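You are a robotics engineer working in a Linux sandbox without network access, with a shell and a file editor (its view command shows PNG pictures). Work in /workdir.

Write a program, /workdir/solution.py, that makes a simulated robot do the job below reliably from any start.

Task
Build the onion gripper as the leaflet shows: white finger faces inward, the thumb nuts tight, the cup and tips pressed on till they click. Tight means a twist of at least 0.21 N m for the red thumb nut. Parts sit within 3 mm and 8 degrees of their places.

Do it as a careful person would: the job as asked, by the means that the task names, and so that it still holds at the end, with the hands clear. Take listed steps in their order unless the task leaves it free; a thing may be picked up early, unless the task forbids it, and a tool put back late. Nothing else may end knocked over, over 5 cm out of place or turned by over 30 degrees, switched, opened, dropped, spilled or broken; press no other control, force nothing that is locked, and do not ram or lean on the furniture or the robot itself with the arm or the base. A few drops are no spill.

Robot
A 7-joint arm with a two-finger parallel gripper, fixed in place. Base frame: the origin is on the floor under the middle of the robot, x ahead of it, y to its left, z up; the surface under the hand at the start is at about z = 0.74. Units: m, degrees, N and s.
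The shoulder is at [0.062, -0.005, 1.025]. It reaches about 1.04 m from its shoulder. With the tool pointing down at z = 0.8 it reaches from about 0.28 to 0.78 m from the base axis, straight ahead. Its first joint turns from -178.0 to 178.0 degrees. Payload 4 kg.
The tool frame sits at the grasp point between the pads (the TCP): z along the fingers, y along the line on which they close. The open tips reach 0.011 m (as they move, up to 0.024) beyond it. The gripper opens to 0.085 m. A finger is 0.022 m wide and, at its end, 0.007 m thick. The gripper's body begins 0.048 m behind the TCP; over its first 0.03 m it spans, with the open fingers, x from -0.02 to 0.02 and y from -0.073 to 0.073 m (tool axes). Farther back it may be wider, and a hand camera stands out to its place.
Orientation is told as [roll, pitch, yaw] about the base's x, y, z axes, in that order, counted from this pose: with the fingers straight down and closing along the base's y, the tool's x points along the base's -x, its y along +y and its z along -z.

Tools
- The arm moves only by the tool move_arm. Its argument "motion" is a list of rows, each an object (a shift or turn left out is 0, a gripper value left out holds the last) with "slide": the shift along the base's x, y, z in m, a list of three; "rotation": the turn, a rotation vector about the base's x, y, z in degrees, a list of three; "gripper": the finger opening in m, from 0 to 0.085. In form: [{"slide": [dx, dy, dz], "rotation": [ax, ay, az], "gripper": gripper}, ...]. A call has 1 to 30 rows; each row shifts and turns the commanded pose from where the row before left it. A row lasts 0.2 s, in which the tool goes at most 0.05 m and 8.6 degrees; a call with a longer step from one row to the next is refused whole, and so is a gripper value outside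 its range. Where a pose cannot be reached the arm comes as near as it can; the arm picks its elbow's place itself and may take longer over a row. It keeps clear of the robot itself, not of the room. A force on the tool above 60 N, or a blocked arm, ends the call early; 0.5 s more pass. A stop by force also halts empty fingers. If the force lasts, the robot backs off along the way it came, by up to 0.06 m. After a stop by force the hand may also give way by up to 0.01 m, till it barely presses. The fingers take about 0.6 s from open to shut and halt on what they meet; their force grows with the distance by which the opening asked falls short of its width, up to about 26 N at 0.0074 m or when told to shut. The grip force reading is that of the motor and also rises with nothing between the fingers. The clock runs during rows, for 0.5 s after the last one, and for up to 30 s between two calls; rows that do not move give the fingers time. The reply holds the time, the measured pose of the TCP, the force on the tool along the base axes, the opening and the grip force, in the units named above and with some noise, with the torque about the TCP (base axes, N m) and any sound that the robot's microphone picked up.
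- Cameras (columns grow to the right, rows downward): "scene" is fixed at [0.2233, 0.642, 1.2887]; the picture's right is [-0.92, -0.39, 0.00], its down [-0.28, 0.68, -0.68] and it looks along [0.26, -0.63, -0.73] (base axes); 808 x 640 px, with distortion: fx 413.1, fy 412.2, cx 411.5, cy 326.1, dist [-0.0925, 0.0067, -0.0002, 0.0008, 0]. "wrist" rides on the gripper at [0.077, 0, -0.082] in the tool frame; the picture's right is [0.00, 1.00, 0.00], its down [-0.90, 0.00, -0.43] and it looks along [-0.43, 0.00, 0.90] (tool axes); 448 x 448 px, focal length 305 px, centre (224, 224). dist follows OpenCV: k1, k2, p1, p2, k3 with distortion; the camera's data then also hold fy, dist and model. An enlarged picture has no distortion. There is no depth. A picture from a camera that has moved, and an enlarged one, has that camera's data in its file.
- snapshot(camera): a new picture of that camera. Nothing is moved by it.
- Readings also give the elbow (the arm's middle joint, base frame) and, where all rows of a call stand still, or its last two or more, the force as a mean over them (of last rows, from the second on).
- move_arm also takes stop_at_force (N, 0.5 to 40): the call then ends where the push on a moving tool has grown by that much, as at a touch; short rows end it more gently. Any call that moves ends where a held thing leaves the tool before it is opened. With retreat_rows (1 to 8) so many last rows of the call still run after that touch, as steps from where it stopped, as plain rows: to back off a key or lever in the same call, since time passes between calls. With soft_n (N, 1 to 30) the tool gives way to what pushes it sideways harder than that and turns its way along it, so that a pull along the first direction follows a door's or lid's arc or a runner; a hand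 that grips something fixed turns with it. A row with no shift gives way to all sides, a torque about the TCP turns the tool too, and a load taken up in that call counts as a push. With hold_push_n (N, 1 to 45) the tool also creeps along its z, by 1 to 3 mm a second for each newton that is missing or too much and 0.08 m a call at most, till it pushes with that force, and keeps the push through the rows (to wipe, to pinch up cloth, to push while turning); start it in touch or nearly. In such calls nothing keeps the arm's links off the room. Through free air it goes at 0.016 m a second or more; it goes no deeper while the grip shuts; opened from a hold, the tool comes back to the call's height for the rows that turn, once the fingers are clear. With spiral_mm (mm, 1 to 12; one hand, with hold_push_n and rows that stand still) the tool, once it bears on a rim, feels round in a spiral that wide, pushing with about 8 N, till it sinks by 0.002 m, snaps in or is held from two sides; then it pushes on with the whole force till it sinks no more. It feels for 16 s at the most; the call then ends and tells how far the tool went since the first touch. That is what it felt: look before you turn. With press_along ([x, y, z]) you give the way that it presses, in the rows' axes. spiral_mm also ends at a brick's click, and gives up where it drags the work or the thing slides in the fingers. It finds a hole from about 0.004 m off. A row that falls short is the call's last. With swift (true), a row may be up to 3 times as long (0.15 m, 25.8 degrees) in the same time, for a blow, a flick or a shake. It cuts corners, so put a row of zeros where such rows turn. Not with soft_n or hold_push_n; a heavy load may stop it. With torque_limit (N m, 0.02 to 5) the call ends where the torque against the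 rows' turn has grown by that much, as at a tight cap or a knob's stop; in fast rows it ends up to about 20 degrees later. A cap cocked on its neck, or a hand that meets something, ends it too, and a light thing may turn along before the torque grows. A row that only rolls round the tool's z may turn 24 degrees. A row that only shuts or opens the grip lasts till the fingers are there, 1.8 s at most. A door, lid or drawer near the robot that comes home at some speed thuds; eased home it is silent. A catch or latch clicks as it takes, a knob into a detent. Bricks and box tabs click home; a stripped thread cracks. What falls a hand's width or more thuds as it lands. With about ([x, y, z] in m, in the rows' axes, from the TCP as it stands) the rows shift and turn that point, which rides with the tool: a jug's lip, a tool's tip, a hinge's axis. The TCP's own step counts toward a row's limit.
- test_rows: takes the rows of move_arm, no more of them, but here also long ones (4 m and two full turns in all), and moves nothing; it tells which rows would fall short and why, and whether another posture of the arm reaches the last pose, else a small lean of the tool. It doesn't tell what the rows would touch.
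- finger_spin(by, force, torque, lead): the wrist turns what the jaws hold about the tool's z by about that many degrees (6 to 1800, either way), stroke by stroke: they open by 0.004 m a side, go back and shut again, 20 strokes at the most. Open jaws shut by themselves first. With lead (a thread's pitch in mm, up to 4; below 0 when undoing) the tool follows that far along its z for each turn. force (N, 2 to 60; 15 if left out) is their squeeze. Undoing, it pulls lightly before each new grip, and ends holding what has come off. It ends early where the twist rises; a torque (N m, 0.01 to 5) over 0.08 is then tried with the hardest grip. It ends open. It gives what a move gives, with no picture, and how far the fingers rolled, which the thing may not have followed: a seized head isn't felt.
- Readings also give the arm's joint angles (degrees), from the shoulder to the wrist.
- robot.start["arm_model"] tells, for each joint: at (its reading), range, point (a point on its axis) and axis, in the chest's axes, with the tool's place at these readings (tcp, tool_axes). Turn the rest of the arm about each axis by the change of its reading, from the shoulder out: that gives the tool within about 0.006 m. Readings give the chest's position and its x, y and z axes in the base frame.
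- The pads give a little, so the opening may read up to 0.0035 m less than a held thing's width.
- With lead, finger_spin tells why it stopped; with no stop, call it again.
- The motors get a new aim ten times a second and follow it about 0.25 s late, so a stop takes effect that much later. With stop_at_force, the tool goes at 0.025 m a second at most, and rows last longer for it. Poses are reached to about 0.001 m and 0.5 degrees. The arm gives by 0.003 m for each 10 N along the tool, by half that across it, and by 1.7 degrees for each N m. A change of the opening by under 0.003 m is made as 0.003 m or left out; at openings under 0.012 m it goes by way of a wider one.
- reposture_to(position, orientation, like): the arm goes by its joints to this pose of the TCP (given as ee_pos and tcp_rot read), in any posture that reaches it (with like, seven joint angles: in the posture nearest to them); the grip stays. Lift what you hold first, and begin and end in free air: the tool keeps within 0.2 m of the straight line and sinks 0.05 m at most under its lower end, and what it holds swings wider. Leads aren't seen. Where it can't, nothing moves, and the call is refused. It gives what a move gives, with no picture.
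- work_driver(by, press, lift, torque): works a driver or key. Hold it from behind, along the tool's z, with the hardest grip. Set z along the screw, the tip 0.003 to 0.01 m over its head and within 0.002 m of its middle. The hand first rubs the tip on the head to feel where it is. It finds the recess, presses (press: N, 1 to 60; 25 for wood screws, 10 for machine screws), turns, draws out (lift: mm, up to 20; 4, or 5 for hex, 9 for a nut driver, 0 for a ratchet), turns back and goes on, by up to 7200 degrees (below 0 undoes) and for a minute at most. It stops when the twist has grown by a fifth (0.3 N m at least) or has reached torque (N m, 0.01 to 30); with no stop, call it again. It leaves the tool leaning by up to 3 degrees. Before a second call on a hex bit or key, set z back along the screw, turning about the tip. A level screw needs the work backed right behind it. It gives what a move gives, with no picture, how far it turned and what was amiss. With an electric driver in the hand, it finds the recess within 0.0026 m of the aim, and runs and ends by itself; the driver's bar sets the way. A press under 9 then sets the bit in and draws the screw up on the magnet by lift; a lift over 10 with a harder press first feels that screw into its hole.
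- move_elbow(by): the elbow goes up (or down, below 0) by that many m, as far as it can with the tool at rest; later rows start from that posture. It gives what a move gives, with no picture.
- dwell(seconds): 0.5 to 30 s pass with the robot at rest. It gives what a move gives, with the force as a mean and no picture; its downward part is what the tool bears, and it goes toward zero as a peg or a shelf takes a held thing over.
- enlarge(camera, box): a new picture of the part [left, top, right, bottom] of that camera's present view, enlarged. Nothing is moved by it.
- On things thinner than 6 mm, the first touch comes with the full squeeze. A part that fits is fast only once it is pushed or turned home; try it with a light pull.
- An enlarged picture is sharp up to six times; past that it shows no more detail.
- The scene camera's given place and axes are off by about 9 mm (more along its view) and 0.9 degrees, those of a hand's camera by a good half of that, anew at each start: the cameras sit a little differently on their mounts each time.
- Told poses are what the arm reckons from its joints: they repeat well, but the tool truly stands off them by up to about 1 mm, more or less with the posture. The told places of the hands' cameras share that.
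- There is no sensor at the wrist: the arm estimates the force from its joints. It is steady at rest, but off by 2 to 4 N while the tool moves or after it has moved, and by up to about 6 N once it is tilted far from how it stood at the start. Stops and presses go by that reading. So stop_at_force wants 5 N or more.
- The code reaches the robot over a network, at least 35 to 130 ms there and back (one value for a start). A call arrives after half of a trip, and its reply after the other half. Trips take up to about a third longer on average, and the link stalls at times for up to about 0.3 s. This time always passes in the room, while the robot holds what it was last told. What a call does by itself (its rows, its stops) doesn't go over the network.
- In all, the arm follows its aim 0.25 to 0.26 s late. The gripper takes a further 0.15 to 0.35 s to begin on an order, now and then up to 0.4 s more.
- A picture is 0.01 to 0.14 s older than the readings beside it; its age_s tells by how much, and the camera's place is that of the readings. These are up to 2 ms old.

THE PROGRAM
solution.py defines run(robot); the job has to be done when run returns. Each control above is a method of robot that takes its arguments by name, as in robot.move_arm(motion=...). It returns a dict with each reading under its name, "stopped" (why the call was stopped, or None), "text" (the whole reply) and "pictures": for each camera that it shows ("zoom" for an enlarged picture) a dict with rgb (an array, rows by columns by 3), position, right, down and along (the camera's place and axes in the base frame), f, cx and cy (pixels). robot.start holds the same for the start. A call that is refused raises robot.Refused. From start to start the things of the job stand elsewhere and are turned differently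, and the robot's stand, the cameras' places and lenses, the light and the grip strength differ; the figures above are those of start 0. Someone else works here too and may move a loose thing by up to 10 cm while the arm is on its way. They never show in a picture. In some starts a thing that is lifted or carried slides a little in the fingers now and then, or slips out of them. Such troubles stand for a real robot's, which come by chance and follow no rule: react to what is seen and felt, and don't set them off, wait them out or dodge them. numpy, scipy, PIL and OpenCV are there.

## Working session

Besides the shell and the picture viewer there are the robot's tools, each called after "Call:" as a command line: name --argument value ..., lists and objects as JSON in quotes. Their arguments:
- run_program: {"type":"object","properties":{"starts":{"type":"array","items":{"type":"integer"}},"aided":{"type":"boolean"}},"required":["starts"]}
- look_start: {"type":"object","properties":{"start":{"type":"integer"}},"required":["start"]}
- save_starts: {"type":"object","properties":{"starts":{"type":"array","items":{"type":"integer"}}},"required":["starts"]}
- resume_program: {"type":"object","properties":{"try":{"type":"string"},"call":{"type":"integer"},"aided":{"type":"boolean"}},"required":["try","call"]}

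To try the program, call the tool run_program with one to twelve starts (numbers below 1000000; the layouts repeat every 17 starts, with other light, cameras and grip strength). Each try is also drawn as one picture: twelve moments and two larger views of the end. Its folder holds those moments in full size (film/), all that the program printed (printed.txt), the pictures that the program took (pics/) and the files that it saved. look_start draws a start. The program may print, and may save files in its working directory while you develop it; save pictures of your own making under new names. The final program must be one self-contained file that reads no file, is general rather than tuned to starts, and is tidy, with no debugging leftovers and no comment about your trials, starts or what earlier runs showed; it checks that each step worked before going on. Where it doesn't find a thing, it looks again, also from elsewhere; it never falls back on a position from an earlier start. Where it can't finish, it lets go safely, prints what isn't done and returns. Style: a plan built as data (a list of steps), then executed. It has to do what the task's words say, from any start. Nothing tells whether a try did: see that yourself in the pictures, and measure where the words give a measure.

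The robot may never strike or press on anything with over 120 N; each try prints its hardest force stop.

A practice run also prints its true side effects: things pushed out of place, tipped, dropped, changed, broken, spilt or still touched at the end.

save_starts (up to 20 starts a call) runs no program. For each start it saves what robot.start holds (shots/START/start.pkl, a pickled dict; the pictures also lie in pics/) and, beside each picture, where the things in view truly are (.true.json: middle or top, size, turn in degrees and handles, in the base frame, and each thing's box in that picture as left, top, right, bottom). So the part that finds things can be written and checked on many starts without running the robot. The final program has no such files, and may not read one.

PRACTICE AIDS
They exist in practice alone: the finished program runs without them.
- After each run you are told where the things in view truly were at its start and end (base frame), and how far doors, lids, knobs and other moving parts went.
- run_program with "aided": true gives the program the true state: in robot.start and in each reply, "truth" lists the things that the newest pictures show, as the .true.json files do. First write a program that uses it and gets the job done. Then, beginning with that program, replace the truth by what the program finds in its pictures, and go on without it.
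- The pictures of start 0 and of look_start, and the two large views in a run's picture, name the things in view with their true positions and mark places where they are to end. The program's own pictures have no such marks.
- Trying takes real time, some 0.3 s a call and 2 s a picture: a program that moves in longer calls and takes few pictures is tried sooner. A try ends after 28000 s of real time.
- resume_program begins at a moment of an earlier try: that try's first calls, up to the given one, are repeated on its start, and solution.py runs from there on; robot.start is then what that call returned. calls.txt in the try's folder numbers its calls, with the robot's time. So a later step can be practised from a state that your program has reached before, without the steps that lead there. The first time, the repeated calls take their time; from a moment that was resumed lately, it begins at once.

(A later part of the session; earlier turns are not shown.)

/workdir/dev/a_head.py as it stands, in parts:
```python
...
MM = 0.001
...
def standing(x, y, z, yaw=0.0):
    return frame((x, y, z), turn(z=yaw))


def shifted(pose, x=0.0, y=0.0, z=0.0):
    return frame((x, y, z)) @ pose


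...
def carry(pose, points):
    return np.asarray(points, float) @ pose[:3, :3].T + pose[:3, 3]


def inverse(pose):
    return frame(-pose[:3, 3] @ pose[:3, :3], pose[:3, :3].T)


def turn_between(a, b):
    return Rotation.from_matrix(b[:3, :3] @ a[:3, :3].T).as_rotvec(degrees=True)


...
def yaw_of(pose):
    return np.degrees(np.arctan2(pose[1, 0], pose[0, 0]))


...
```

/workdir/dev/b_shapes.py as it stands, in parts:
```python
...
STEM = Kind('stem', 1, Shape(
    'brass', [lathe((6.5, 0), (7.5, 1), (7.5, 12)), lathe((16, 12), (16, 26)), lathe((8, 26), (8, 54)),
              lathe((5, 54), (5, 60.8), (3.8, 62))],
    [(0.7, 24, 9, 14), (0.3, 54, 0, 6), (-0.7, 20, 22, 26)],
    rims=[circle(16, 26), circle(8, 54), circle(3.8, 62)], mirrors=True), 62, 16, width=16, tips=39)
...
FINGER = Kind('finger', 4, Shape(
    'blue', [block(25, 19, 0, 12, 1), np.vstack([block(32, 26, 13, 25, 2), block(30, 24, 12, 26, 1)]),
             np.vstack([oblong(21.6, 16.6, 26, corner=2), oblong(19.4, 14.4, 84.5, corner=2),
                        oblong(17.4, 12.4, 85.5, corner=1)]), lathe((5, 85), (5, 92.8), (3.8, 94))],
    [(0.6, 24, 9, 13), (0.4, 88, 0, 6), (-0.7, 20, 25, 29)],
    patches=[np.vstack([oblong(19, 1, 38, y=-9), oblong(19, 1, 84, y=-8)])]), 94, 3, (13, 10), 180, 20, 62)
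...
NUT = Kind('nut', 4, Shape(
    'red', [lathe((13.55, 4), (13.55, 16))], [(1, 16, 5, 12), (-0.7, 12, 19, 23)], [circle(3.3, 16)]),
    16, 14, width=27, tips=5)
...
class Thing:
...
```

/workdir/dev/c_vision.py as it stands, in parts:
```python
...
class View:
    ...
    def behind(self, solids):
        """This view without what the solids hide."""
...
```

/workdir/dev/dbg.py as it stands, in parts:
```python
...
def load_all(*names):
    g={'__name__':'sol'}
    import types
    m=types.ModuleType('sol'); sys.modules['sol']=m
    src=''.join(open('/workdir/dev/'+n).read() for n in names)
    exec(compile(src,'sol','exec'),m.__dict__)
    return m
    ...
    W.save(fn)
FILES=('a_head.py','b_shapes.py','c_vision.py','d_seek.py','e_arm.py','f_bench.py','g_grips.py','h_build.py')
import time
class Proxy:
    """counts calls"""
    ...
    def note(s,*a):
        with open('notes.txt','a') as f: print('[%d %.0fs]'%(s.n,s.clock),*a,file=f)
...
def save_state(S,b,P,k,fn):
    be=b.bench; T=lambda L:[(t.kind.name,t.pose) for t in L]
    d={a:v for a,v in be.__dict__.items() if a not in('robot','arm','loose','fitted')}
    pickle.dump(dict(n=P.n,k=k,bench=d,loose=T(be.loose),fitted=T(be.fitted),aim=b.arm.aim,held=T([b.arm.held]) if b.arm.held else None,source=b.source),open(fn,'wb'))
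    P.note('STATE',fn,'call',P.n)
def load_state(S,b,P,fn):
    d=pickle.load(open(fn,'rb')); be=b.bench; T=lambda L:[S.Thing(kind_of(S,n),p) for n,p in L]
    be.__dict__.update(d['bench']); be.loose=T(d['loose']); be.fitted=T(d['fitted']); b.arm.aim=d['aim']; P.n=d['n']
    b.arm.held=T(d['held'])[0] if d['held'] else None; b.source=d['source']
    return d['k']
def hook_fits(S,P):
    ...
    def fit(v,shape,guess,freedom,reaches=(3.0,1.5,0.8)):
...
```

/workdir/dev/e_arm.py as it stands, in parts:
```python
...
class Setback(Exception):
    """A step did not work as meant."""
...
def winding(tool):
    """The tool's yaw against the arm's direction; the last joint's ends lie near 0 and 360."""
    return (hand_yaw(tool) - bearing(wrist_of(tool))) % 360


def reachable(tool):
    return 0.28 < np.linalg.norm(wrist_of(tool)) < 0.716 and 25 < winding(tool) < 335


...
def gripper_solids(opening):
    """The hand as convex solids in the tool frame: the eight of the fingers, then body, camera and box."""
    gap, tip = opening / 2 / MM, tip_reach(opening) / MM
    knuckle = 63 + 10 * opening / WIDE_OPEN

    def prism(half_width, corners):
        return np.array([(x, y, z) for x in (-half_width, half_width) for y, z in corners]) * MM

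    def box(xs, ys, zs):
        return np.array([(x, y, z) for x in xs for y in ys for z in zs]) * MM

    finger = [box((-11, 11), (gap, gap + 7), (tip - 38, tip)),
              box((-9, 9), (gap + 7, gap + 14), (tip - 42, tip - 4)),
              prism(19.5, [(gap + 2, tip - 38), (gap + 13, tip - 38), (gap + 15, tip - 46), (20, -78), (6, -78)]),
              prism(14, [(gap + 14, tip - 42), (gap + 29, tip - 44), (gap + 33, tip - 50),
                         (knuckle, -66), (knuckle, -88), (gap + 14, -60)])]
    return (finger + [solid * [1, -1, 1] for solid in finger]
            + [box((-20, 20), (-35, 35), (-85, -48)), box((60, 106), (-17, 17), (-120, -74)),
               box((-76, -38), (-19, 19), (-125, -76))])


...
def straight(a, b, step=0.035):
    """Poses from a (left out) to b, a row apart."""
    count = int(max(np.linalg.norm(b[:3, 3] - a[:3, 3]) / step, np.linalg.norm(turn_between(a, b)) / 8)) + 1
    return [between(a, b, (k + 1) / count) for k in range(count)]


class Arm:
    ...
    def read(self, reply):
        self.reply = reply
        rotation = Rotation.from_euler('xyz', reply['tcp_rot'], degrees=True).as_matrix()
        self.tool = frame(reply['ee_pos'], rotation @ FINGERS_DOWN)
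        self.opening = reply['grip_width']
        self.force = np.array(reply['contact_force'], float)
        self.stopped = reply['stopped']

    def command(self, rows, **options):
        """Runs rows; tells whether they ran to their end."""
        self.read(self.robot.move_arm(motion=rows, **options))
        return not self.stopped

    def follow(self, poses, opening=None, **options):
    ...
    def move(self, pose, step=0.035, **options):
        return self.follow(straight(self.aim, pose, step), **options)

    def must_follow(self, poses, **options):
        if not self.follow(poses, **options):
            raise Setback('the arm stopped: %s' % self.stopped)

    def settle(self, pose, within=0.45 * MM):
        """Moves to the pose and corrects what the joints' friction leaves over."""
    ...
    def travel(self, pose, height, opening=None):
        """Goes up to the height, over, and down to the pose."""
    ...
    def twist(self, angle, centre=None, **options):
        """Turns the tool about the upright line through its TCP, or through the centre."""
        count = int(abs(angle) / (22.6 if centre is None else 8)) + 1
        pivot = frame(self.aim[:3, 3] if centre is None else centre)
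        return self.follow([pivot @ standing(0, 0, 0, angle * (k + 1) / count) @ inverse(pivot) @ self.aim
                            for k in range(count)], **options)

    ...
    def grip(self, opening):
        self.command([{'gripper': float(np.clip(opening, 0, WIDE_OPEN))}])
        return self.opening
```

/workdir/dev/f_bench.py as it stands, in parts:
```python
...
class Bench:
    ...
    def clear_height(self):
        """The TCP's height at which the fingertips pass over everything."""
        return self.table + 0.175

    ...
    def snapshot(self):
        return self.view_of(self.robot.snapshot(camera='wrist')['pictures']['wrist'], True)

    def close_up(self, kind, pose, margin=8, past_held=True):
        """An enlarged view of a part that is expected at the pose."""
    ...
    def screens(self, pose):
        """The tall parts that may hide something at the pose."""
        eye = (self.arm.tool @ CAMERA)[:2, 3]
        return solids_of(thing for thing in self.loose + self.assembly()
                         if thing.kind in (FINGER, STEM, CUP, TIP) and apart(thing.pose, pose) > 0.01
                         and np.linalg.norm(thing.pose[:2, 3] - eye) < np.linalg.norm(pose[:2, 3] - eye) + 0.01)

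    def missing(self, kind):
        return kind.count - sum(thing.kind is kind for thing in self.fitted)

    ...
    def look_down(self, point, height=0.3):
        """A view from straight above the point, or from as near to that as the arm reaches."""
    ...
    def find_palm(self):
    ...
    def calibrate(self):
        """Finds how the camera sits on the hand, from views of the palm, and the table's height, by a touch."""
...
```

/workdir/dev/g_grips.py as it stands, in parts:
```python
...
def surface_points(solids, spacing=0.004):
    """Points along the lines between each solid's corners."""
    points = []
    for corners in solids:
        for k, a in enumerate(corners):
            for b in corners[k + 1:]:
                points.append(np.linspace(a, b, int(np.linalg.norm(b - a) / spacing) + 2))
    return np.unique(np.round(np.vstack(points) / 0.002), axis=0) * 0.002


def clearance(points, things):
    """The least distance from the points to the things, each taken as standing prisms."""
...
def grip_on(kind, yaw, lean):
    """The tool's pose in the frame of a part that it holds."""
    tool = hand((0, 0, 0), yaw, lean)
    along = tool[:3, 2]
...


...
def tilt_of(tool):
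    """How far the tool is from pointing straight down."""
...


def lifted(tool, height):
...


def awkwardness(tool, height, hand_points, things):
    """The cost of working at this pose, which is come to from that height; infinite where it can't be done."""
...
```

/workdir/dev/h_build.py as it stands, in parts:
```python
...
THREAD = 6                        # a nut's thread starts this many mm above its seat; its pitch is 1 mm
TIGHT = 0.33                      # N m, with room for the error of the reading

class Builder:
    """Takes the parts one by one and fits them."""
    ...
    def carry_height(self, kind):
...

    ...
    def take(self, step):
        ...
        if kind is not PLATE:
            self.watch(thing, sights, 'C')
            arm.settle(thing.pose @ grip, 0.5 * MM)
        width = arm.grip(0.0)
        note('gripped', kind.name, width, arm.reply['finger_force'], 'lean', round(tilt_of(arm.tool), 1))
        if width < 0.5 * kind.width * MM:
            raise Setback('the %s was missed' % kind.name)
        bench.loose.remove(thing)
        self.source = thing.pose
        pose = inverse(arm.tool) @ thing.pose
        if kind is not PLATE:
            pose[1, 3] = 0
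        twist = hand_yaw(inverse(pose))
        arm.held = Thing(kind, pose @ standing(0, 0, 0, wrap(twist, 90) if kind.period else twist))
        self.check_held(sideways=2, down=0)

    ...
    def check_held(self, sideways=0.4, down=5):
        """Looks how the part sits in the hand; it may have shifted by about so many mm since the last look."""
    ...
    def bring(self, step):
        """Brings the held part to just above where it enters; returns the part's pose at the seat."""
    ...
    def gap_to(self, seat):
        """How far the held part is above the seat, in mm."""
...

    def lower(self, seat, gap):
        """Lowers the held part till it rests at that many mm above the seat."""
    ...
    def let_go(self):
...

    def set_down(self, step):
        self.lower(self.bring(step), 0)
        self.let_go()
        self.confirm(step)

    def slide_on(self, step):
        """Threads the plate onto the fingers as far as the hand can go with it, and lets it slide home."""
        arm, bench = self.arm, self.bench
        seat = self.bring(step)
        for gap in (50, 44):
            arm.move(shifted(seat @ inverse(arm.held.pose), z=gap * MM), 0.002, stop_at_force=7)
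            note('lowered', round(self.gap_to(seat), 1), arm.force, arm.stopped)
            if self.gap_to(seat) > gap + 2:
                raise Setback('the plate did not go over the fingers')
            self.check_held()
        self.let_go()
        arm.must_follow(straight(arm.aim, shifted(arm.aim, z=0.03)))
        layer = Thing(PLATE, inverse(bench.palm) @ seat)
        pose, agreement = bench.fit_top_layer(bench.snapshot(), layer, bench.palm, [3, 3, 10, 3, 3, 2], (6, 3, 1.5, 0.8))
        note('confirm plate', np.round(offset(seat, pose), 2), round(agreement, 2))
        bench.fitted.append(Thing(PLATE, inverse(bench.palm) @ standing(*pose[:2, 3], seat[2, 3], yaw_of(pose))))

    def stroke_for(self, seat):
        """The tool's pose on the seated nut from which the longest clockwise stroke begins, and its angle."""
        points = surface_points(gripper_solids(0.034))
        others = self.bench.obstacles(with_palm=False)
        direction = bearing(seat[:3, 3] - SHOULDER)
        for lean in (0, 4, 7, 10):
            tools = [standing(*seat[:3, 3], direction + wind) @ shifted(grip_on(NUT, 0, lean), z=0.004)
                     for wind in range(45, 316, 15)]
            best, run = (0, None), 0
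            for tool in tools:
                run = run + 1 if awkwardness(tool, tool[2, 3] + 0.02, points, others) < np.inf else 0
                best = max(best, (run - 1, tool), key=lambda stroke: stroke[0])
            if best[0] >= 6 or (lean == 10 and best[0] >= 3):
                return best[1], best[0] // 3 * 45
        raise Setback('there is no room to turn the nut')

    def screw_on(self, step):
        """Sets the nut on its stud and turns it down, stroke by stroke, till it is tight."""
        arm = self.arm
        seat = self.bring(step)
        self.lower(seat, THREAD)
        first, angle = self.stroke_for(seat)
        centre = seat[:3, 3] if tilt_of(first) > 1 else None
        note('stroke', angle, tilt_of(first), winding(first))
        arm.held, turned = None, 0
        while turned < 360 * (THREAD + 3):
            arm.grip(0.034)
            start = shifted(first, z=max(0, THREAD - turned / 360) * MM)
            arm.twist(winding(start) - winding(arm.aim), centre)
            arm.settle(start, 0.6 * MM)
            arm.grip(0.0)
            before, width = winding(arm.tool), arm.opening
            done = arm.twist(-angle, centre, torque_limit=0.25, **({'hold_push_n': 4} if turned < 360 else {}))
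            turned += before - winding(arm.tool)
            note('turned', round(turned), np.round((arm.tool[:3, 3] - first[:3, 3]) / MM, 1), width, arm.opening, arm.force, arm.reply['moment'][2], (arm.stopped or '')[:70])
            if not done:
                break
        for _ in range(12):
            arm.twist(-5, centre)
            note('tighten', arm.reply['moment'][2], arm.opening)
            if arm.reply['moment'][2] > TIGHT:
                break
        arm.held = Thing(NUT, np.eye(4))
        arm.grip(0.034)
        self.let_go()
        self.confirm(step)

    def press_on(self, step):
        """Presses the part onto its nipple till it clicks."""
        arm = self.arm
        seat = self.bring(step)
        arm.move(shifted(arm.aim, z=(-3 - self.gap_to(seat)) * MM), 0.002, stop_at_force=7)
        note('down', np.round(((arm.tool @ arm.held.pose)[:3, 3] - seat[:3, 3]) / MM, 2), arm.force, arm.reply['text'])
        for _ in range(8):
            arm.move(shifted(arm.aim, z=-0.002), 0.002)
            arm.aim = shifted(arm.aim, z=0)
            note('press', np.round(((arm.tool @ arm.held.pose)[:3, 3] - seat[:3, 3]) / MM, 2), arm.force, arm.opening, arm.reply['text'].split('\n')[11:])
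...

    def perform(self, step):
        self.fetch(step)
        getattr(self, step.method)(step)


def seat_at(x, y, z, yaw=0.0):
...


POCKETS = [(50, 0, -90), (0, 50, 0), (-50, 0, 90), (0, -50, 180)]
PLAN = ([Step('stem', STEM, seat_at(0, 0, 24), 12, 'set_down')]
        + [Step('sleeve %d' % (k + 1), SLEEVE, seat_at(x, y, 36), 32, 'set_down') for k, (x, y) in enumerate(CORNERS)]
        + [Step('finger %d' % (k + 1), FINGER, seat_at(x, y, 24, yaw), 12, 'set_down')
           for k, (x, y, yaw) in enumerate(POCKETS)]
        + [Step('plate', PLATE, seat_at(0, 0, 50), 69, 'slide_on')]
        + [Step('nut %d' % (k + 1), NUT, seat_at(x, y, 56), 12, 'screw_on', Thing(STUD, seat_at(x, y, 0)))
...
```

```bash
cd /workdir/dev; python3 - <<'E'
def sub(fn,a,b,n=1):
    s=open(fn).read(); assert s.count(a)>=1,(fn,a); open(fn,'w').write(s.replace(a,b) if n==0 else s.replace(a,b,n))
sub('e_arm.py',"""prism(14, [(gap + 14, tip - 42), (gap + 29, tip - 44), (gap + 33, tip - 50),
                         (knuckle, -66), (knuckle, -88), (gap + 14, -60)])]""","""prism(13.5, [(gap + 14, tip - 42), (gap + 27, tip - 45.5), (gap + 31, tip - 49),
                           (knuckle, -66), (knuckle, -88), (gap + 14, -60)])]""")
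sub('g_grips.py',"    return np.unique(np.round(np.vstack(points) / 0.002), axis=0) * 0.002\n","    points = np.vstack(points)\n    return points[np.unique(np.round(points / 0.002), axis=0, return_index=True)[1]]\n")
sub('h_build.py',"shifted(grip_on(NUT, 0, lean), z=0.004)","shifted(grip_on(NUT, 0, lean), z=0.0055)")
sub('h_build.py',"max(0, THREAD - turned / 360)","max(0, THREAD - 2 - turned / 360)")
sub('h_build.py',"awkwardness(tool, tool[2, 3] + 0.02, points, others) < np.inf else 0","reachable(tool) and clearance(carry(tool, points), others) > 0.001 else 0")
E
cat > t14.py <<'E'
import sys; sys.path.insert(0,'/workdir/dev')
from dbg import *
S=load_all(*FILES)
from sol import *
np.set_printoptions(precision=1,suppress=True,linewidth=200)
others=[Thing(FINGER,seat_at(x,y,24,a)) for x,y,a in POCKETS]+[Thing(STEM,seat_at(0,0,24))]
points = surface_points(gripper_solids(0.034))
for lean in (0,4,7):
  for dz in (0.0055,):
    print(lean,dz,np.array([clearance(carry(seat_at(58,58,56,45+w)@shifted(grip_on(NUT,0,lean),z=dz),points),others)*1000 for w in range(45,316,15)]))
E
python3 t14.py
```

```text
0 0.0055 [ 3.2  2.6  3.1  8.4  3.1  2.6  3.2  3.1  9.7 13.8  9.7  3.1  3.2  2.6  3.1  8.4  3.1  2.6  3.2]
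4 0.0055 [ 3.4  3.1  1.7  5.4  4.7  3.   3.2  1.1  6.9 10.8  6.9  1.1  3.2  3.   4.7  5.4  1.7  3.1  3.4]
7 0.0055 [3.5 2.9 0.7 3.6 5.7 3.8 3.2 0.7 4.8 8.6 4.8 0.7 3.2 3.8 5.7 3.6 0.7 2.9 3.5]
```

Call:
resume_program --try "014_start13" --call 287

```text
start 13: the program ran to its end; ended at 1062 s after 397 calls; force stops 0; side effects: none; picture: runs/020_start13/film.png
truly, at the start (base frame, m): gripper palm middle [0.473, 0.261, 0.774], turned -165.0 degrees; bellows finger middle [0.302, 0.524, 0.791], turned 126.0 degrees; bellows finger middle [0.215, 0.545, 0.791], turned 45.0 degrees; bellows finger middle [0.346, 0.486, 0.791], turned -47.0 degrees; bellows finger middle [0.389, 0.441, 0.791], turned -47.0 degrees; spacer sleeve middle [0.551, 0.111, 0.751], turned -45.0 degrees; spacer sleeve middle [0.595, 0.067, 0.751], turned -45.0 degrees; spacer sleeve middle [0.639, 0.023, 0.751], turned -45.0 degrees; spacer sleeve middle [0.681, -0.046, 0.751], turned -133.0 degrees; suction stem middle [0.239, 0.496, 0.775], turned -47.0 degrees; clamp plate middle [0.705, 0.133, 0.761], turned -45.0 degrees; red thumb nut middle [0.511, 0.069, 0.752], turned -45.0 degrees; finger tip middle [0.266, 0.457, 0.756], turned 67.0 degrees; red thumb nut middle [0.554, 0.026, 0.752], turned -45.0 degrees; finger tip middle [0.19, 0.483, 0.756], turned -37.0 degrees; red thumb nut middle [0.598, -0.018, 0.752], turned -45.0 degrees
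truly, at the end (base frame, m): gripper palm middle [0.472, 0.26, 0.774], turned -165.0 degrees; bellows finger middle [0.424, 0.248, 0.811], turned 105.0 degrees; bellows finger middle [0.46, 0.309, 0.811], turned 15.0 degrees; bellows finger middle [0.521, 0.274, 0.811], turned -75.0 degrees; bellows finger middle [0.485, 0.212, 0.811], turned -165.0 degrees; suction stem middle [0.472, 0.261, 0.795], turned -167.0 degrees; clamp plate middle [0.472, 0.26, 0.793], turned -75.0 degrees; red thumb nut middle [0.543, 0.219, 0.804], turned -31.0 degrees; finger tip middle [0.266, 0.457, 0.756], turned 67.0 degrees; red thumb nut middle [0.431, 0.189, 0.804], turned -26.0 degrees; finger tip middle [0.521, 0.274, 0.862], turned -7.0 degrees; red thumb nut middle [0.514, 0.331, 0.804], turned 172.0 degrees; finger tip middle [0.244, 0.39, 0.756], turned -47.0 degrees; red thumb nut middle [0.402, 0.302, 0.804], turned -11.0 degrees; finger tip middle [0.287, 0.345, 0.756], turned -47.0 degrees; suction cup middle [0.472, 0.261, 0.833], turned -86.0 degrees
real 579 cpu 29
```

```bash
cd /workdir; cat runs/020_start13/notes.txt | cut -c1-260
```

```text
[287 0s] STATE state10.pkl call 287
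[287 0s] ===== nut 1
[291 371s] watch A nut [597.4 -18.3 743.8] 0.0 single [0. 0. 0.] 0.68
[294 375s] watch B nut [597.4 -18.4 743.7] 0.0 single [ 0.2 -0.1  0.3] 0.86
[296 377s] watch C nut [597.4 -18.4 743.7] 0.0 single [ 0.3 -0.1  0.2] 0.86
[298 379s] gripped nut 0.0281 30.2 lean 0.2
[299 379s] held nut [-0.29  0.2  -0.   -0.   -0.    0.  ] 0.71 0.0281
[302 384s] palm [-0.04  0.02  0.56] 0.46 0.82
[305 386s] held nut [ 0.1   0.04 -0.05  0.   -0.16 -0.  ] 0.84 0.0281
[306 386s] pin [ 1.02 -0.67  0.  ] 0.95
[311 391s] settled [ 0.24  0.65 15.21] [0.1  0.19 0.04]
[312 393s] down [0.16 0.23 5.53] [-0.4 -0.9  5.2] False
[312 393s] stroke 270 0.0 315.0
[317 407s] turned 270 [-0.2  0.1  2.4] 0.0276 0.026 [ 1.3 -1.   3.2] -0.12 
[325 425s] turned 540 [0.1 0.5 2.7] 0.026 0.026 [-0.6 -0.4  4. ] 0.03 
[331 438s] turned 810 [0.  0.  1.5] 0.026 0.026 [ 1.5 -1.2 -0.4] -0.09 
[336 452s] turned 1080 [-0.2  0.5  0.5] 0.026 0.026 [ 1.7  2.5 -0.2] -0.07 
[341 466s] turned 1350 [-0.2  0.3  0.4] 0.026 0.026 [ 0.7 -1.   1.5] -0.06 
[346 480s] turned 1621 [-0.4  0.7  0.1] 0.026 0.026 [0.5 1.1 0.9] -0.03 
[351 493s] turned 1890 [-0.2  0.2 -0.9] 0.026 0.026 [ 1.5 -1.9  1.3] -0.02 
[356 504s] turned 1942 [0.  0.8 0.4] 0.026 0.026 [0.3 0.3 0.5] -0.12 stopped in row 3: the torque grew by the amount asked; the commanded p
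[357 505s] tighten -0.07 0.026
[358 506s] tighten -0.07 0.026
[359 506s] tighten -0.11 0.026
[360 507s] tighten -0.08 0.026
[361 508s] tighten -0.08 0.026
[362 509s] tighten -0.03 0.026
[363 510s] tighten -0.03 0.026
[364 510s] tighten 0.03 0.026
[365 511s] tighten -0.06 0.026
[366 512s] tighten 0.12 0.026
[367 513s] tighten -0.05 0.026
[368 514s] tighten 0.0 0.026
[372 517s] confirm nut [ 0.69 -0.68  0.58] 0.0 0.85
[372 517s] STATE state11.pkl call 372
[372 517s] ===== nut 2
[376 523s] watch A nut [553.5  25.3 743.8] 0.0 single [0.  0.  0.1] 0.68
[379 527s] watch B nut [553.6  25.3 743.8] 0.0 single [ 0.2 -0.   0.3] 0.86
[381 529s] watch C nut [553.5  25.3 743.7] 0.0 single [ 0.1 -0.1  0.1] 0.87
[384 532s] gripped nut 0.0281 30.1 lean 0.1
[385 532s] held nut [-0.39  0.09  0.   -0.   -0.   -0.  ] 0.73 0.0281
[388 536s] palm [-0.14 -0.57  0.01] 0.08 0.87
[391 539s] held nut [ 0.09  0.05 -0.02  0.   -0.24  0.  ] 0.81 0.0281
[392 539s] pin [-0.3   0.98  0.  ] 0.99
[397 543s] settled [-0.18 -0.19 15.17] [0.39 0.03 0.06]
[398 546s] down [ 0.17 -0.12  5.69] [-0.6 -1.2  2.3] True
[398 546s] stroke 270 0.0 314.99999999999994
[403 560s] turned 270 [-0.  -0.1  3. ] 0.026 0.026 [-0.9 -4.2  4.1] -0.07 
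[408 576s] turned 540 [-0.  -0.4  1.5] 0.026 0.026 [ 2.  -2.1  5.2] -0.02 
[417 591s] turned 810 [0.2 0.5 2.1] 0.026 0.026 [-1.4  1.1  1. ] -0.09 
[422 603s] turned 1080 [-0.7  0.2  0.9] 0.026 0.026 [-2.1 -0.2  2.3] -0.03 
[428 617s] turned 1350 [-0.9  0.5 -0. ] 0.026 0.026 [-0.7 -3.3  0.8] -0.13 
[433 631s] turned 1620 [-0.3  0.6 -0.6] 0.026 0.026 [-3.   0.7 -1. ] -0.04 
[438 643s] turned 1891 [-0.5  0.3 -1.1] 0.026 0.026 [-3.8 -2.1  0.3] -0.05 
[443 654s] turned 2161 [-0.5  0.1 -1. ] 0.026 0.026 [-3.2 -0.2  3.5] -0.01 
[452 666s] turned 2190 [-0.3  0.3  0.1] 0.026 0.026 [-0.2 -0.8  1.3] -0.33 stopped in row 3: the torque grew by the amount asked; the commanded p
[453 666s] tighten 0.36 0.026
[457 670s] confirm nut [-0.22  0.58 -1.17] -0.0 0.82
[457 670s] STATE state12.pkl call 457
[457 670s] ===== nut 3
[461 678s] watch A nut [641.3 -62.2 743.8] 0.0 single [-0.  0.  0.] 0.68
[464 683s] watch B nut [641.4 -62.3 743.9] 0.0 single [ 0.1 -0.1  0.1] 0.86
[466 684s] watch C nut [641.4 -62.2 744. ] 0.0 single [-0.2  0.  -0.1] 0.87
[468 687s] gripped nut 0.0281 29.8 lean 0.3
[469 687s] held nut [-0.26  0.09 -0.    0.    0.    0.  ] 0.72 0.0281
[472 692s] palm [-0.27  1.04  0.56] -0.05 0.78
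[475 695s] held nut [ 0.13  0.04 -0.12  0.   -0.1  -0.  ] 0.8 0.0281
[476 695s] pin [0.95 0.07 0.  ] 0.96
[481 700s] settled [-0.29 -0.18 14.49] [ 0.17 -0.1   0.21]
[482 701s] down [0.02 0.03 5.81] [ 0.8 -0.8  6.7] False
[482 701s] stroke 270 0.0 315.0
[487 715s] turned 270 [-0.3 -0.2  2.5] 0.026 0.026 [-0.7 -0.6  3.5] -0.02 
[495 733s] turned 540 [-0.4  0.2  2.7] 0.026 0.026 [-1.   0.7  5.2] -0.01 
[500 746s] turned 810 [-0.3  0.2  1.1] 0.026 0.026 [-0.9 -0.5  1.2] -0.06 
[505 758s] turned 1081 [-0.5 -0.1  1.5] 0.026 0.026 [-2.6 -1.9  2. ] -0.05 
[511 770s] turned 1351 [-0.5  0.3  0.8] 0.026 0.026 [-3.  -2.8  1.3] -0.09 
[518 783s] turned 1621 [-0.7  0.2 -0.7] 0.026 0.026 [-3.1 -1.9  1.6] -0.03 
[523 797s] turned 1891 [-0.4  0.8 -0.4] 0.026 0.026 [-3.2 -3.4  0.9] 0.01 
[528 809s] turned 2161 [-0.6  0.4 -0.5] 0.026 0.026 [-3.6 -2.   0.8] 0.01 
[533 818s] turned 2183 [-0.2 -0.1  0.2] 0.026 0.026 [-0.3 -1.   1.7] -0.25 stopped in row 3: the torque grew by the amount asked; the commanded p
[534 819s] tighten 0.24 0.026
[535 820s] tighten 0.34 0.026
[539 824s] confirm nut [ 0.13 -0.42  0.06] 0.0 0.79
[539 824s] STATE state13.pkl call 539
[539 824s] ===== nut 4
[543 831s] watch A nut [509.7  69.  743.8] 0.0 single [-0.1 -0.  -0.2] 0.69
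[546 835s] watch B nut [509.5  68.9 743.3] 0.0 single [-0.  -0.1 -0. ] 0.83
[548 837s] watch C nut [509.6  68.8 743.5] 0.0 single [-0.3 -0.2 -0.3] 0.84
[550 840s] gripped nut 0.0268 29.4 lean 0.2
[551 840s] held nut [-0.56  0.24  0.    0.    0.   -0.  ] 0.76 0.0268
[554 844s] palm [-0.03 -1.28  0.42] 0.13 0.89
[557 846s] held nut [ 0.06  0.05 -0.03  0.   -0.17 -0.  ] 0.88 0.0268
[558 846s] pin [-0.19 -0.22  0.  ] 0.95
[559 848s] settled [ 0.17 -0.13 14.66] [-0.01  0.12  0.18]
[560 849s] down [ 0.18 -0.32  5.58] [-3.5 -2.4  5.7] False
[560 849s] stroke 270 0.0 315.0
[565 866s] turned 270 [-0.2  0.   3.2] 0.026 0.026 [-1.9  0.8  3.1] -0.08 
[572 884s] turned 540 [-0.3 -0.4  2.2] 0.026 0.026 [-1.2  1.1  1.5] 0.0 
[577 901s] turned 810 [-0.1  0.2  0.5] 0.026 0.026 [-0.5  0.8 -0.7] -0.08 
[582 916s] turned 1080 [-0.2  0.3  1. ] 0.026 0.026 [-2.3  0.3 -0.8] -0.03 
[587 930s] turned 1350 [-0.2  0.1  0.5] 0.026 0.026 [-0.2 -2.7  2.8] -0.05 
[592 942s] turned 1620 [-0.3 -0.1 -0. ] 0.026 0.026 [-0.4  0.4  2.5] 0.0 
[599 958s] turned 1890 [-0.2  0.1 -0.5] 0.026 0.026 [-0.4 -1.1  0.1] 0.01 
[604 971s] turned 2160 [-0.3 -0.2 -0.5] 0.026 0.026 [-2.3 -2.9  0.3] 0.05 
[609 980s] turned 2187 [-0.1  0.1 -0.1] 0.026 0.026 [ 1.  -1.1  0.1] -0.25 stopped in row 3: the torque grew by the amount asked; the commanded p
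[610 981s] tighten 0.33 0.026
[611 982s] tighten 0.39 0.026
[615 985s] confirm nut [-0.37 -0.39  0.22] 0.0 0.82
[615 985s] STATE state14.pkl call 615
[615 985s] ===== cup
[619 991s] watch A cup [306.5 422.6 743.7] 0.0 single [-0.  -0.1 -0.2] 0.97
[622 995s] watch B cup [306.7 422.6 743.9] 0.0 single [ 0.1 -0.7 -0.7] 1.0
[624 997s] watch C cup [306.7 422.4 743.5] 0.0 single [ 0.1 -0.2 -0.3] 0.99
[626 1000s] gripped cup 0.0335 30.0 lean 0.5
[627 1000s] held cup [-0.61  0.03 -0.    0.   -0.    0.  ] 0.94 0.0335
[630 1005s] palm [ 0.18 -0.49  0.12] -0.21 0.96
[633 1007s] held cup [ 0.24 -0.46 -0.05 -0.   -0.05 -0.  ] 0.78 0.0328
[634 1007s] pin [-0.42  0.3   0.  ] 0.95
[635 1009s] settled [-0.27  0.08 11.09] [-0.09 -0.06 -0.11]
[636 1011s] down [ 0.59 -0.02  0.81] [ 0.5 -0.6  3.6] clock: 1011.1
ee_pos: [0.4724, 0.2591, 0.8505]
tcp_rot: [0.4, 0.5, -119.9]
contact_force: [0.5, -0.6, 3.6]
moment: [0.23, -0.04, -0.07]
grip_width: 0.0328
finger_force: 29.8
joint angles: [15.8, 38.9, -25.9, 94.4, 20.9, 51.0, 10.2]
elbow: [0.314, 0.0659, 1.354]
joints allow a turn about the tool's z of: [250.0, -200.0]
chest position: [-0.0001, -0.0001, 1.0246]
chest axes: [[1.0, 0.0, 0.0], [0.0, 1.0, 0.0], [0.0, 0.0, 1.0]]
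stopped in row 8: the force on the tool changed by as much as was asked; the commanded pose now lies on the row's line, as far along as the tool got
[637 1012s] press [1.04 0.35 0.11] [ 0.  -1.6  6.6] 0.0328 ['chest axes: [[1.0, 0.0, 0.0001], [0.0, 1.0, 0.0001], [-0.0001, -0.0001, 1.0]]']
[638 1013s] press [ 1.22  0.57 -0.09] [ 0.4 -2.   8. ] 0.0328 ['chest axes: [[1.0, 0.0, 0.0001], [0.0, 1.0, 0.0001], [-0.0001, -0.0001, 1.0]]']
[639 1014s] SOUND heard snap
[639 1014s] press [ 1.19  0.27 -0.49] [-0.4 -3.  11.5] 0.0328 ['chest axes: [[1.0, 0.0, 0.0002], [0.0, 1.0, 0.0001], [-0.0002, -0.0001, 1.0]]', 'heard: snap']
[640 1015s] press [ 1.31  0.41 -0.49] [-1.5 -3.2 14.9] 0.0328 ['chest axes: [[1.0, 0.0, 0.0003], [0.0, 1.0, 0.0002], [-0.0003, -0.0002, 1.0]]']
[641 1016s] press [ 1.36  0.49 -0.49] [-2.4 -4.1 17.8] 0.0328 ['chest axes: [[1.0, 0.0, 0.0003], [0.0, 1.0, 0.0002], [-0.0003, -0.0002, 1.0]]']
[642 1017s] press [ 1.42  0.68 -0.59] [-2.8 -3.5 21.1] 0.0328 ['chest axes: [[1.0, 0.0, 0.0004], [0.0, 1.0, 0.0002], [-0.0004, -0.0002, 1.0]]']
[643 1018s] press [ 1.55  0.83 -0.59] [-3.8 -4.2 24.7] 0.0328 ['chest axes: [[1.0, 0.0, 0.0005], [0.0, 1.0, 0.0003], [-0.0005, -0.0003, 1.0]]']
[644 1019s] press [ 1.67  0.98 -0.59] [-4.6 -5.  28.3] 0.0328 ['chest axes: [[1.0, 0.0, 0.0006], [0.0, 1.0, 0.0003], [-0.0006, -0.0003, 1.0]]']
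[645 1019s] held cup [ 0.35 -0.18  0.05 -0.   -0.1   0.  ] 0.85 0.0328
[648 1023s] confirm cup [-0.38  0.56 -0.61] 0.0 0.99
[648 1023s] STATE state15.pkl call 648
[648 1023s] ===== tip 1
[652 1029s] watch A tip [189.5 482.6 743.7] 0.0 single [-0.1 -0.4 -1.3] 1.0
[655 1033s] watch B tip [189.6 482.5 743.5] 0.0 single [0.1 0.1 0.2] 1.0
[657 1035s] watch C tip [189.7 482.6 744. ] 0.0 single [ 0.  -0.2 -0. ] 0.92
[659 1037s] gripped tip 0.0229 29.4 lean 0.1
[660 1037s] held tip [ 0.13  0.19  0.   -0.    0.   -0.  ] 0.75 0.0229
[663 1042s] palm [-0.16 -0.29  0.43] -0.11 0.95
[666 1044s] held tip [-0.3   0.09  0.4  -0.    0.14 -0.  ] 0.84 0.0229
[667 1044s] pin [0.15 1.38 0.  ] 0.96
[671 1048s] settled [ 0.16 -0.16 11.6 ] [0.01 0.11 0.2 ]
[672 1051s] down [ 0.41 -0.55  1.12] [-1.2  0.9  3. ] clock: 1050.6
ee_pos: [0.5205, 0.2729, 0.8803]
tcp_rot: [-0.2, -0.1, -74.7]
contact_force: [-1.2, 0.9, 3.0]
moment: [-0.25, -0.24, -0.13]
grip_width: 0.0229
finger_force: 30.3
joint angles: [10.2, 45.1, -37.5, 80.5, 28.6, 64.2, 53.2]
elbow: [0.352, 0.0459, 1.325]
joints allow a turn about the tool's z of: [290.0, -140.0]
chest position: [-0.0001, -0.0001, 1.0246]
chest axes: [[1.0, 0.0, 0.0], [0.0, 1.0, 0.0], [0.0, 0.0, 1.0]]
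stopped in row 8: the force on the tool changed by as much as was asked; the commanded pose now lies on the row's line, as far along as the tool got
[673 1052s] press [ 0.41 -0.53  1.02] [-0.3  0.6  6.2] 0.0229 ['chest axes: [[1.0, 0.0, 0.0], [0.0, 1.0, 0.0], [0.0, 0.0, 1.0]]']
[674 1053s] press [ 0.56 -0.44  0.92] [-2.1  0.   9.7] 0.0229 ['chest axes: [[1.0, 0.0, 0.0001], [0.0, 1.0, 0.0001], [-0.0001, -0.0001, 1.0]]']
[675 1054s] press [ 0.67 -0.26  0.82] [-1.8 -0.7 12.8] 0.0229 ['chest axes: [[1.0, 0.0, 0.0002], [0.0, 1.0, 0.0001], [-0.0002, -0.0001, 1.0]]']
[676 1055s] press [ 0.76 -0.21  0.62] [-2.4 -1.3 16. ] 0.0229 ['chest axes: [[1.0, 0.0, 0.0003], [0.0, 1.0, 0.0002], [-0.0003, -0.0002, 1.0]]']
[677 1056s] SOUND heard snap
[677 1056s] press [ 0.92 -0.48 -0.28] [-1.9 -2.5 15.3] 0.0229 ['chest axes: [[1.0, 0.0, 0.0003], [0.0, 1.0, 0.0002], [-0.0003, -0.0002, 1.0]]', 'heard: snap']
[678 1057s] press [ 1.12 -0.35 -0.48] [-3.  -2.8 19.9] 0.0229 ['chest axes: [[1.0, 0.0, 0.0004], [0.0, 1.0, 0.0003], [-0.0004, -0.0003, 1.0]]']
[679 1058s] press [ 1.27 -0.33 -0.58] [-3.5 -3.2 21.7] 0.0229 ['chest axes: [[1.0, 0.0, 0.0004], [0.0, 1.0, 0.0003], [-0.0004, -0.0003, 1.0]]']
[680 1059s] press [ 1.41 -0.17 -0.58] [-4.8 -4.  25.2] 0.0229 ['chest axes: [[1.0, 0.0, 0.0005], [0.0, 1.0, 0.0003], [-0.0005, -0.0003, 1.0]]']
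[681 1059s] held tip [-0.24 -0.01  0.72  0.    0.08  0.  ] 0.83 0.0229
[684 1062s] confirm tip [1.12 0.65 0.45] 0.0 1.0
[684 1062s] STATE state16.pkl call 684
```

```bash
cd /workdir/dev; python3 - <<'E'
import re
def sub(fn,a,b,n=1):
    s=open(fn).read(); assert s.count(a)>=1,(fn,a); open(fn,'w').write(s.replace(a,b) if n==0 else s.replace(a,b,n))
def between(fn,a,b,new):
    s=open(fn).read(); i=s.index(a); j=s.index(b,i); open(fn,'w').write(s[:i]+new+s[j:])
between('h_build.py',"    def screw_on(self, step):","    def perform(self, step):",'''    def screw_on(self, step):
        """Sets the nut on its stud and turns it down, stroke by stroke, till it is tight."""
        arm = self.arm
        seat = self.bring(step)
        first, angle = self.stroke_for(seat)
        self.lower(seat, THREAD)
        centre = seat[:3, 3] if tilt_of(first) > 1 else None
        note('stroke', angle, tilt_of(first), winding(first))
        arm.held, turned, resists, tight = None, 0, False, False
        while not tight and turned < 360 * (THREAD + 3):
            arm.grip(NUT_ROOM)
            start = shifted(first, z=max(0, THREAD - 2 - turned / 360) * MM)
            arm.twist(winding(start) - winding(arm.aim), centre)
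            arm.settle(start, 0.6 * MM)
            if arm.grip(0.0) < 0.02:
                raise Setback('the nut fell off its stud')
            before, width = winding(arm.tool), arm.opening
            if resists or turned > 360 * (THREAD + 1):
                tight, resists = self.tighten(min(angle, 90), centre), False
            else:
                resists = not arm.twist(-angle, centre, torque_limit=0.25, **({'hold_push_n': 4} if turned < 200 else {}))
            turned += max(before - winding(arm.tool), 10)
            if resists or tight or turned < 300: note('turned', round(turned), np.round((arm.tool[:3, 3] - first[:3, 3]) / MM, 1), width, arm.opening, arm.force, arm.reply['moment'][2], (arm.stopped or '')[:20])
            if DEV.get('quick'): tight = True
        arm.grip(NUT_ROOM)
        arm.must_follow(straight(arm.aim, shifted(arm.aim, z=0.022), 0.01))
        if not tight:
            raise Setback('the nut did not get tight')
        self.confirm(step, seat)

    def tighten(self, angle, centre):
        """Turns the nut on in small steps; tells whether its twist rose to what is asked."""
        twists = [0]
        for _ in range(angle // 5):
            self.arm.twist(-5, centre)
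            twists.append(self.arm.reply['moment'][2])
            if np.mean(twists[-2:]) > TIGHT:
                self.arm.twist(-4, centre)
                note('tighten', twists[1:], self.arm.reply['moment'][2], self.arm.opening)
                return True
        note('loose', twists[1:])
        return False

    def press_on(self, step):
        """Presses the part onto its nipple till it clicks."""
        arm = self.arm
        seat = self.bring(step)
        self.lower(seat, 1)
        forces = []
        while 'snap' not in str(arm.reply.get('heard')):
            if arm.force[2] > 36 or len(forces) > 14:
                note('no click', forces, self.gap_to(seat))
                raise Setback('the %s did not click' % step.kind.name)
            arm.move(shifted(arm.aim, z=-0.0025))
            forces.append(float(arm.force[2]))
        note('clicked', forces, round(self.gap_to(seat), 1))
        arm.move(arm.tool)
        self.let_go()
        self.confirm(step, seat)

    def confirm(self, step, seat):
        """Looks whether the part sits on its seat."""
        bench, kind = self.bench, step.kind
        view = bench.close_up(kind, seat).behind(bench.screens(seat))
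        pose, agreement = fit(view, kind.shape, seat, [0.5, 0.5, 3, 0, 0, 5 if kind.period else 0])
        note('confirm', kind.name, np.round((inverse(seat) @ pose)[:3, 3] / MM, 2), round(yaw_of(inverse(seat) @ pose), 1), round(agreement, 2))
        bench.fitted.append(Thing(kind, step.seat))

    def put_back(self):
        """Sets the held part down where it was taken."""
        arm, kind = self.arm, self.arm.held.kind
        tool = standing(*self.source[:3, 3], yaw_of(self.source)) @ inverse(arm.held.pose)
        arm.travel(shifted(tool, z=0.012), self.carry_height(kind))
        arm.move(shifted(tool, z=-0.008), 0.002, stop_at_force=7)
        self.bench.loose.append(Thing(kind, self.source))
        self.let_go()

    def recover(self):
        """Frees the hand after a setback and lifts it clear."""
        arm = self.arm
        if arm.held:
            self.put_back()
        arm.move(lifted(arm.aim, self.bench.clear_height()), 0.02)

''')
sub('h_build.py',"        self.lower(self.bring(step), 0)\n        self.let_go()\n        self.confirm(step)","        seat = self.bring(step)\n        self.lower(seat, 0)\n        self.let_go()\n        self.confirm(step, seat)")
sub('h_build.py',"TIGHT = 0.33  ","NUT_ROOM = 0.034                  # the opening between two strokes\nDEV = {}\nTIGHT = 0.3   ")
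sub('h_build.py',"gripper_solids(0.034)","gripper_solids(NUT_ROOM)")
sub('h_build.py',"""        self.source = thing.pose
        pose = inverse(arm.tool) @ thing.pose""","""        pose = inverse(arm.tool) @ thing.pose""")
sub('h_build.py',"        self.check_held(sideways=2, down=0)","        self.source = arm.tool @ arm.held.pose\n        self.check_held(sideways=2, down=0)")
sub('e_arm.py',"        return not self.stopped\n","""        if self.held and (self.opening < 0.4 * self.held.kind.width * MM or 'left the tool' in str(self.stopped)):
            kind, self.held, self.aim = self.held.kind, None, self.tool.copy()
            raise Setback('the %s slipped out of the hand' % kind.name)
        return not self.stopped
""")
E
cat > sol_dev.py <<'E'
import sys; sys.path.insert(0,'/workdir/dev')
from dbg import *
import traceback, os
S=load_all(*FILES)
from sol import *
def run(robot):
    t0=time.time(); c0=time.process_time()
    P=Proxy(robot); S.note=P.note
    b=Builder(P); k0=0; P.builder=b; hook_fits(S,P)
    cfg=eval(open('/workdir/dev/cfg.txt').read()); S.DEV.update(cfg)
    try:
        if cfg.get('state'): k0=load_state(S,b,P,cfg['state'])
        else:
            b.bench.find_palm(); b.bench.calibrate()
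            P.note('palm',b.bench.palm[:3,3],yaw_of(b.bench.palm),'mount',np.round(b.bench.mount[:3,3]*1000,2),np.round(turn_between(np.eye(4),b.bench.mount),2))
        lost=[]
        for k in range(k0,min(len(PLAN),cfg.get('until',99))):
            save_state(S,b,P,k,'state%02d.pkl'%k)
            st=PLAN[k]; P.note('=====',st.name)
            if b.bench.missing(st.kind)<=lost.count(st.kind): P.note('SKIP'); continue
            for a in range(3):
                try:
                    b.perform(st); break
                except Setback as e:
                    P.note('SETBACK',st.name,e,'tool',np.round(b.arm.tool[:3,3],3)); print(st.name,P.n,str(e)[:50])
                    save_state(S,b,P,k,'setback%d.pkl'%P.n)
                    b.recover()
                    if 'slipped' in str(e):
                        lost.append(st.kind); P.snapshot(camera='scene'); b.bench.look_down(b.arm.tool[:2,3])
                        if b.bench.missing(st.kind)<=lost.count(st.kind): break
            else: break
        save_state(S,b,P,k+1,'state%02d.pkl'%(k+1))
    except Exception:
        P.note(traceback.format_exc()); print(traceback.format_exc()[-300:])
    print('real %.0f cpu %.0f'%(time.time()-t0,time.process_time()-c0))
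E
cd ..; cp dev/sol_dev.py solution.py; echo "{'quick':1}" > dev/cfg.txt; nproc; free -g
```

```text
2
               total        used        free      shared  buff/cache   available
Mem:               3           0           3           0           0           3
Swap:              0           0           0
```

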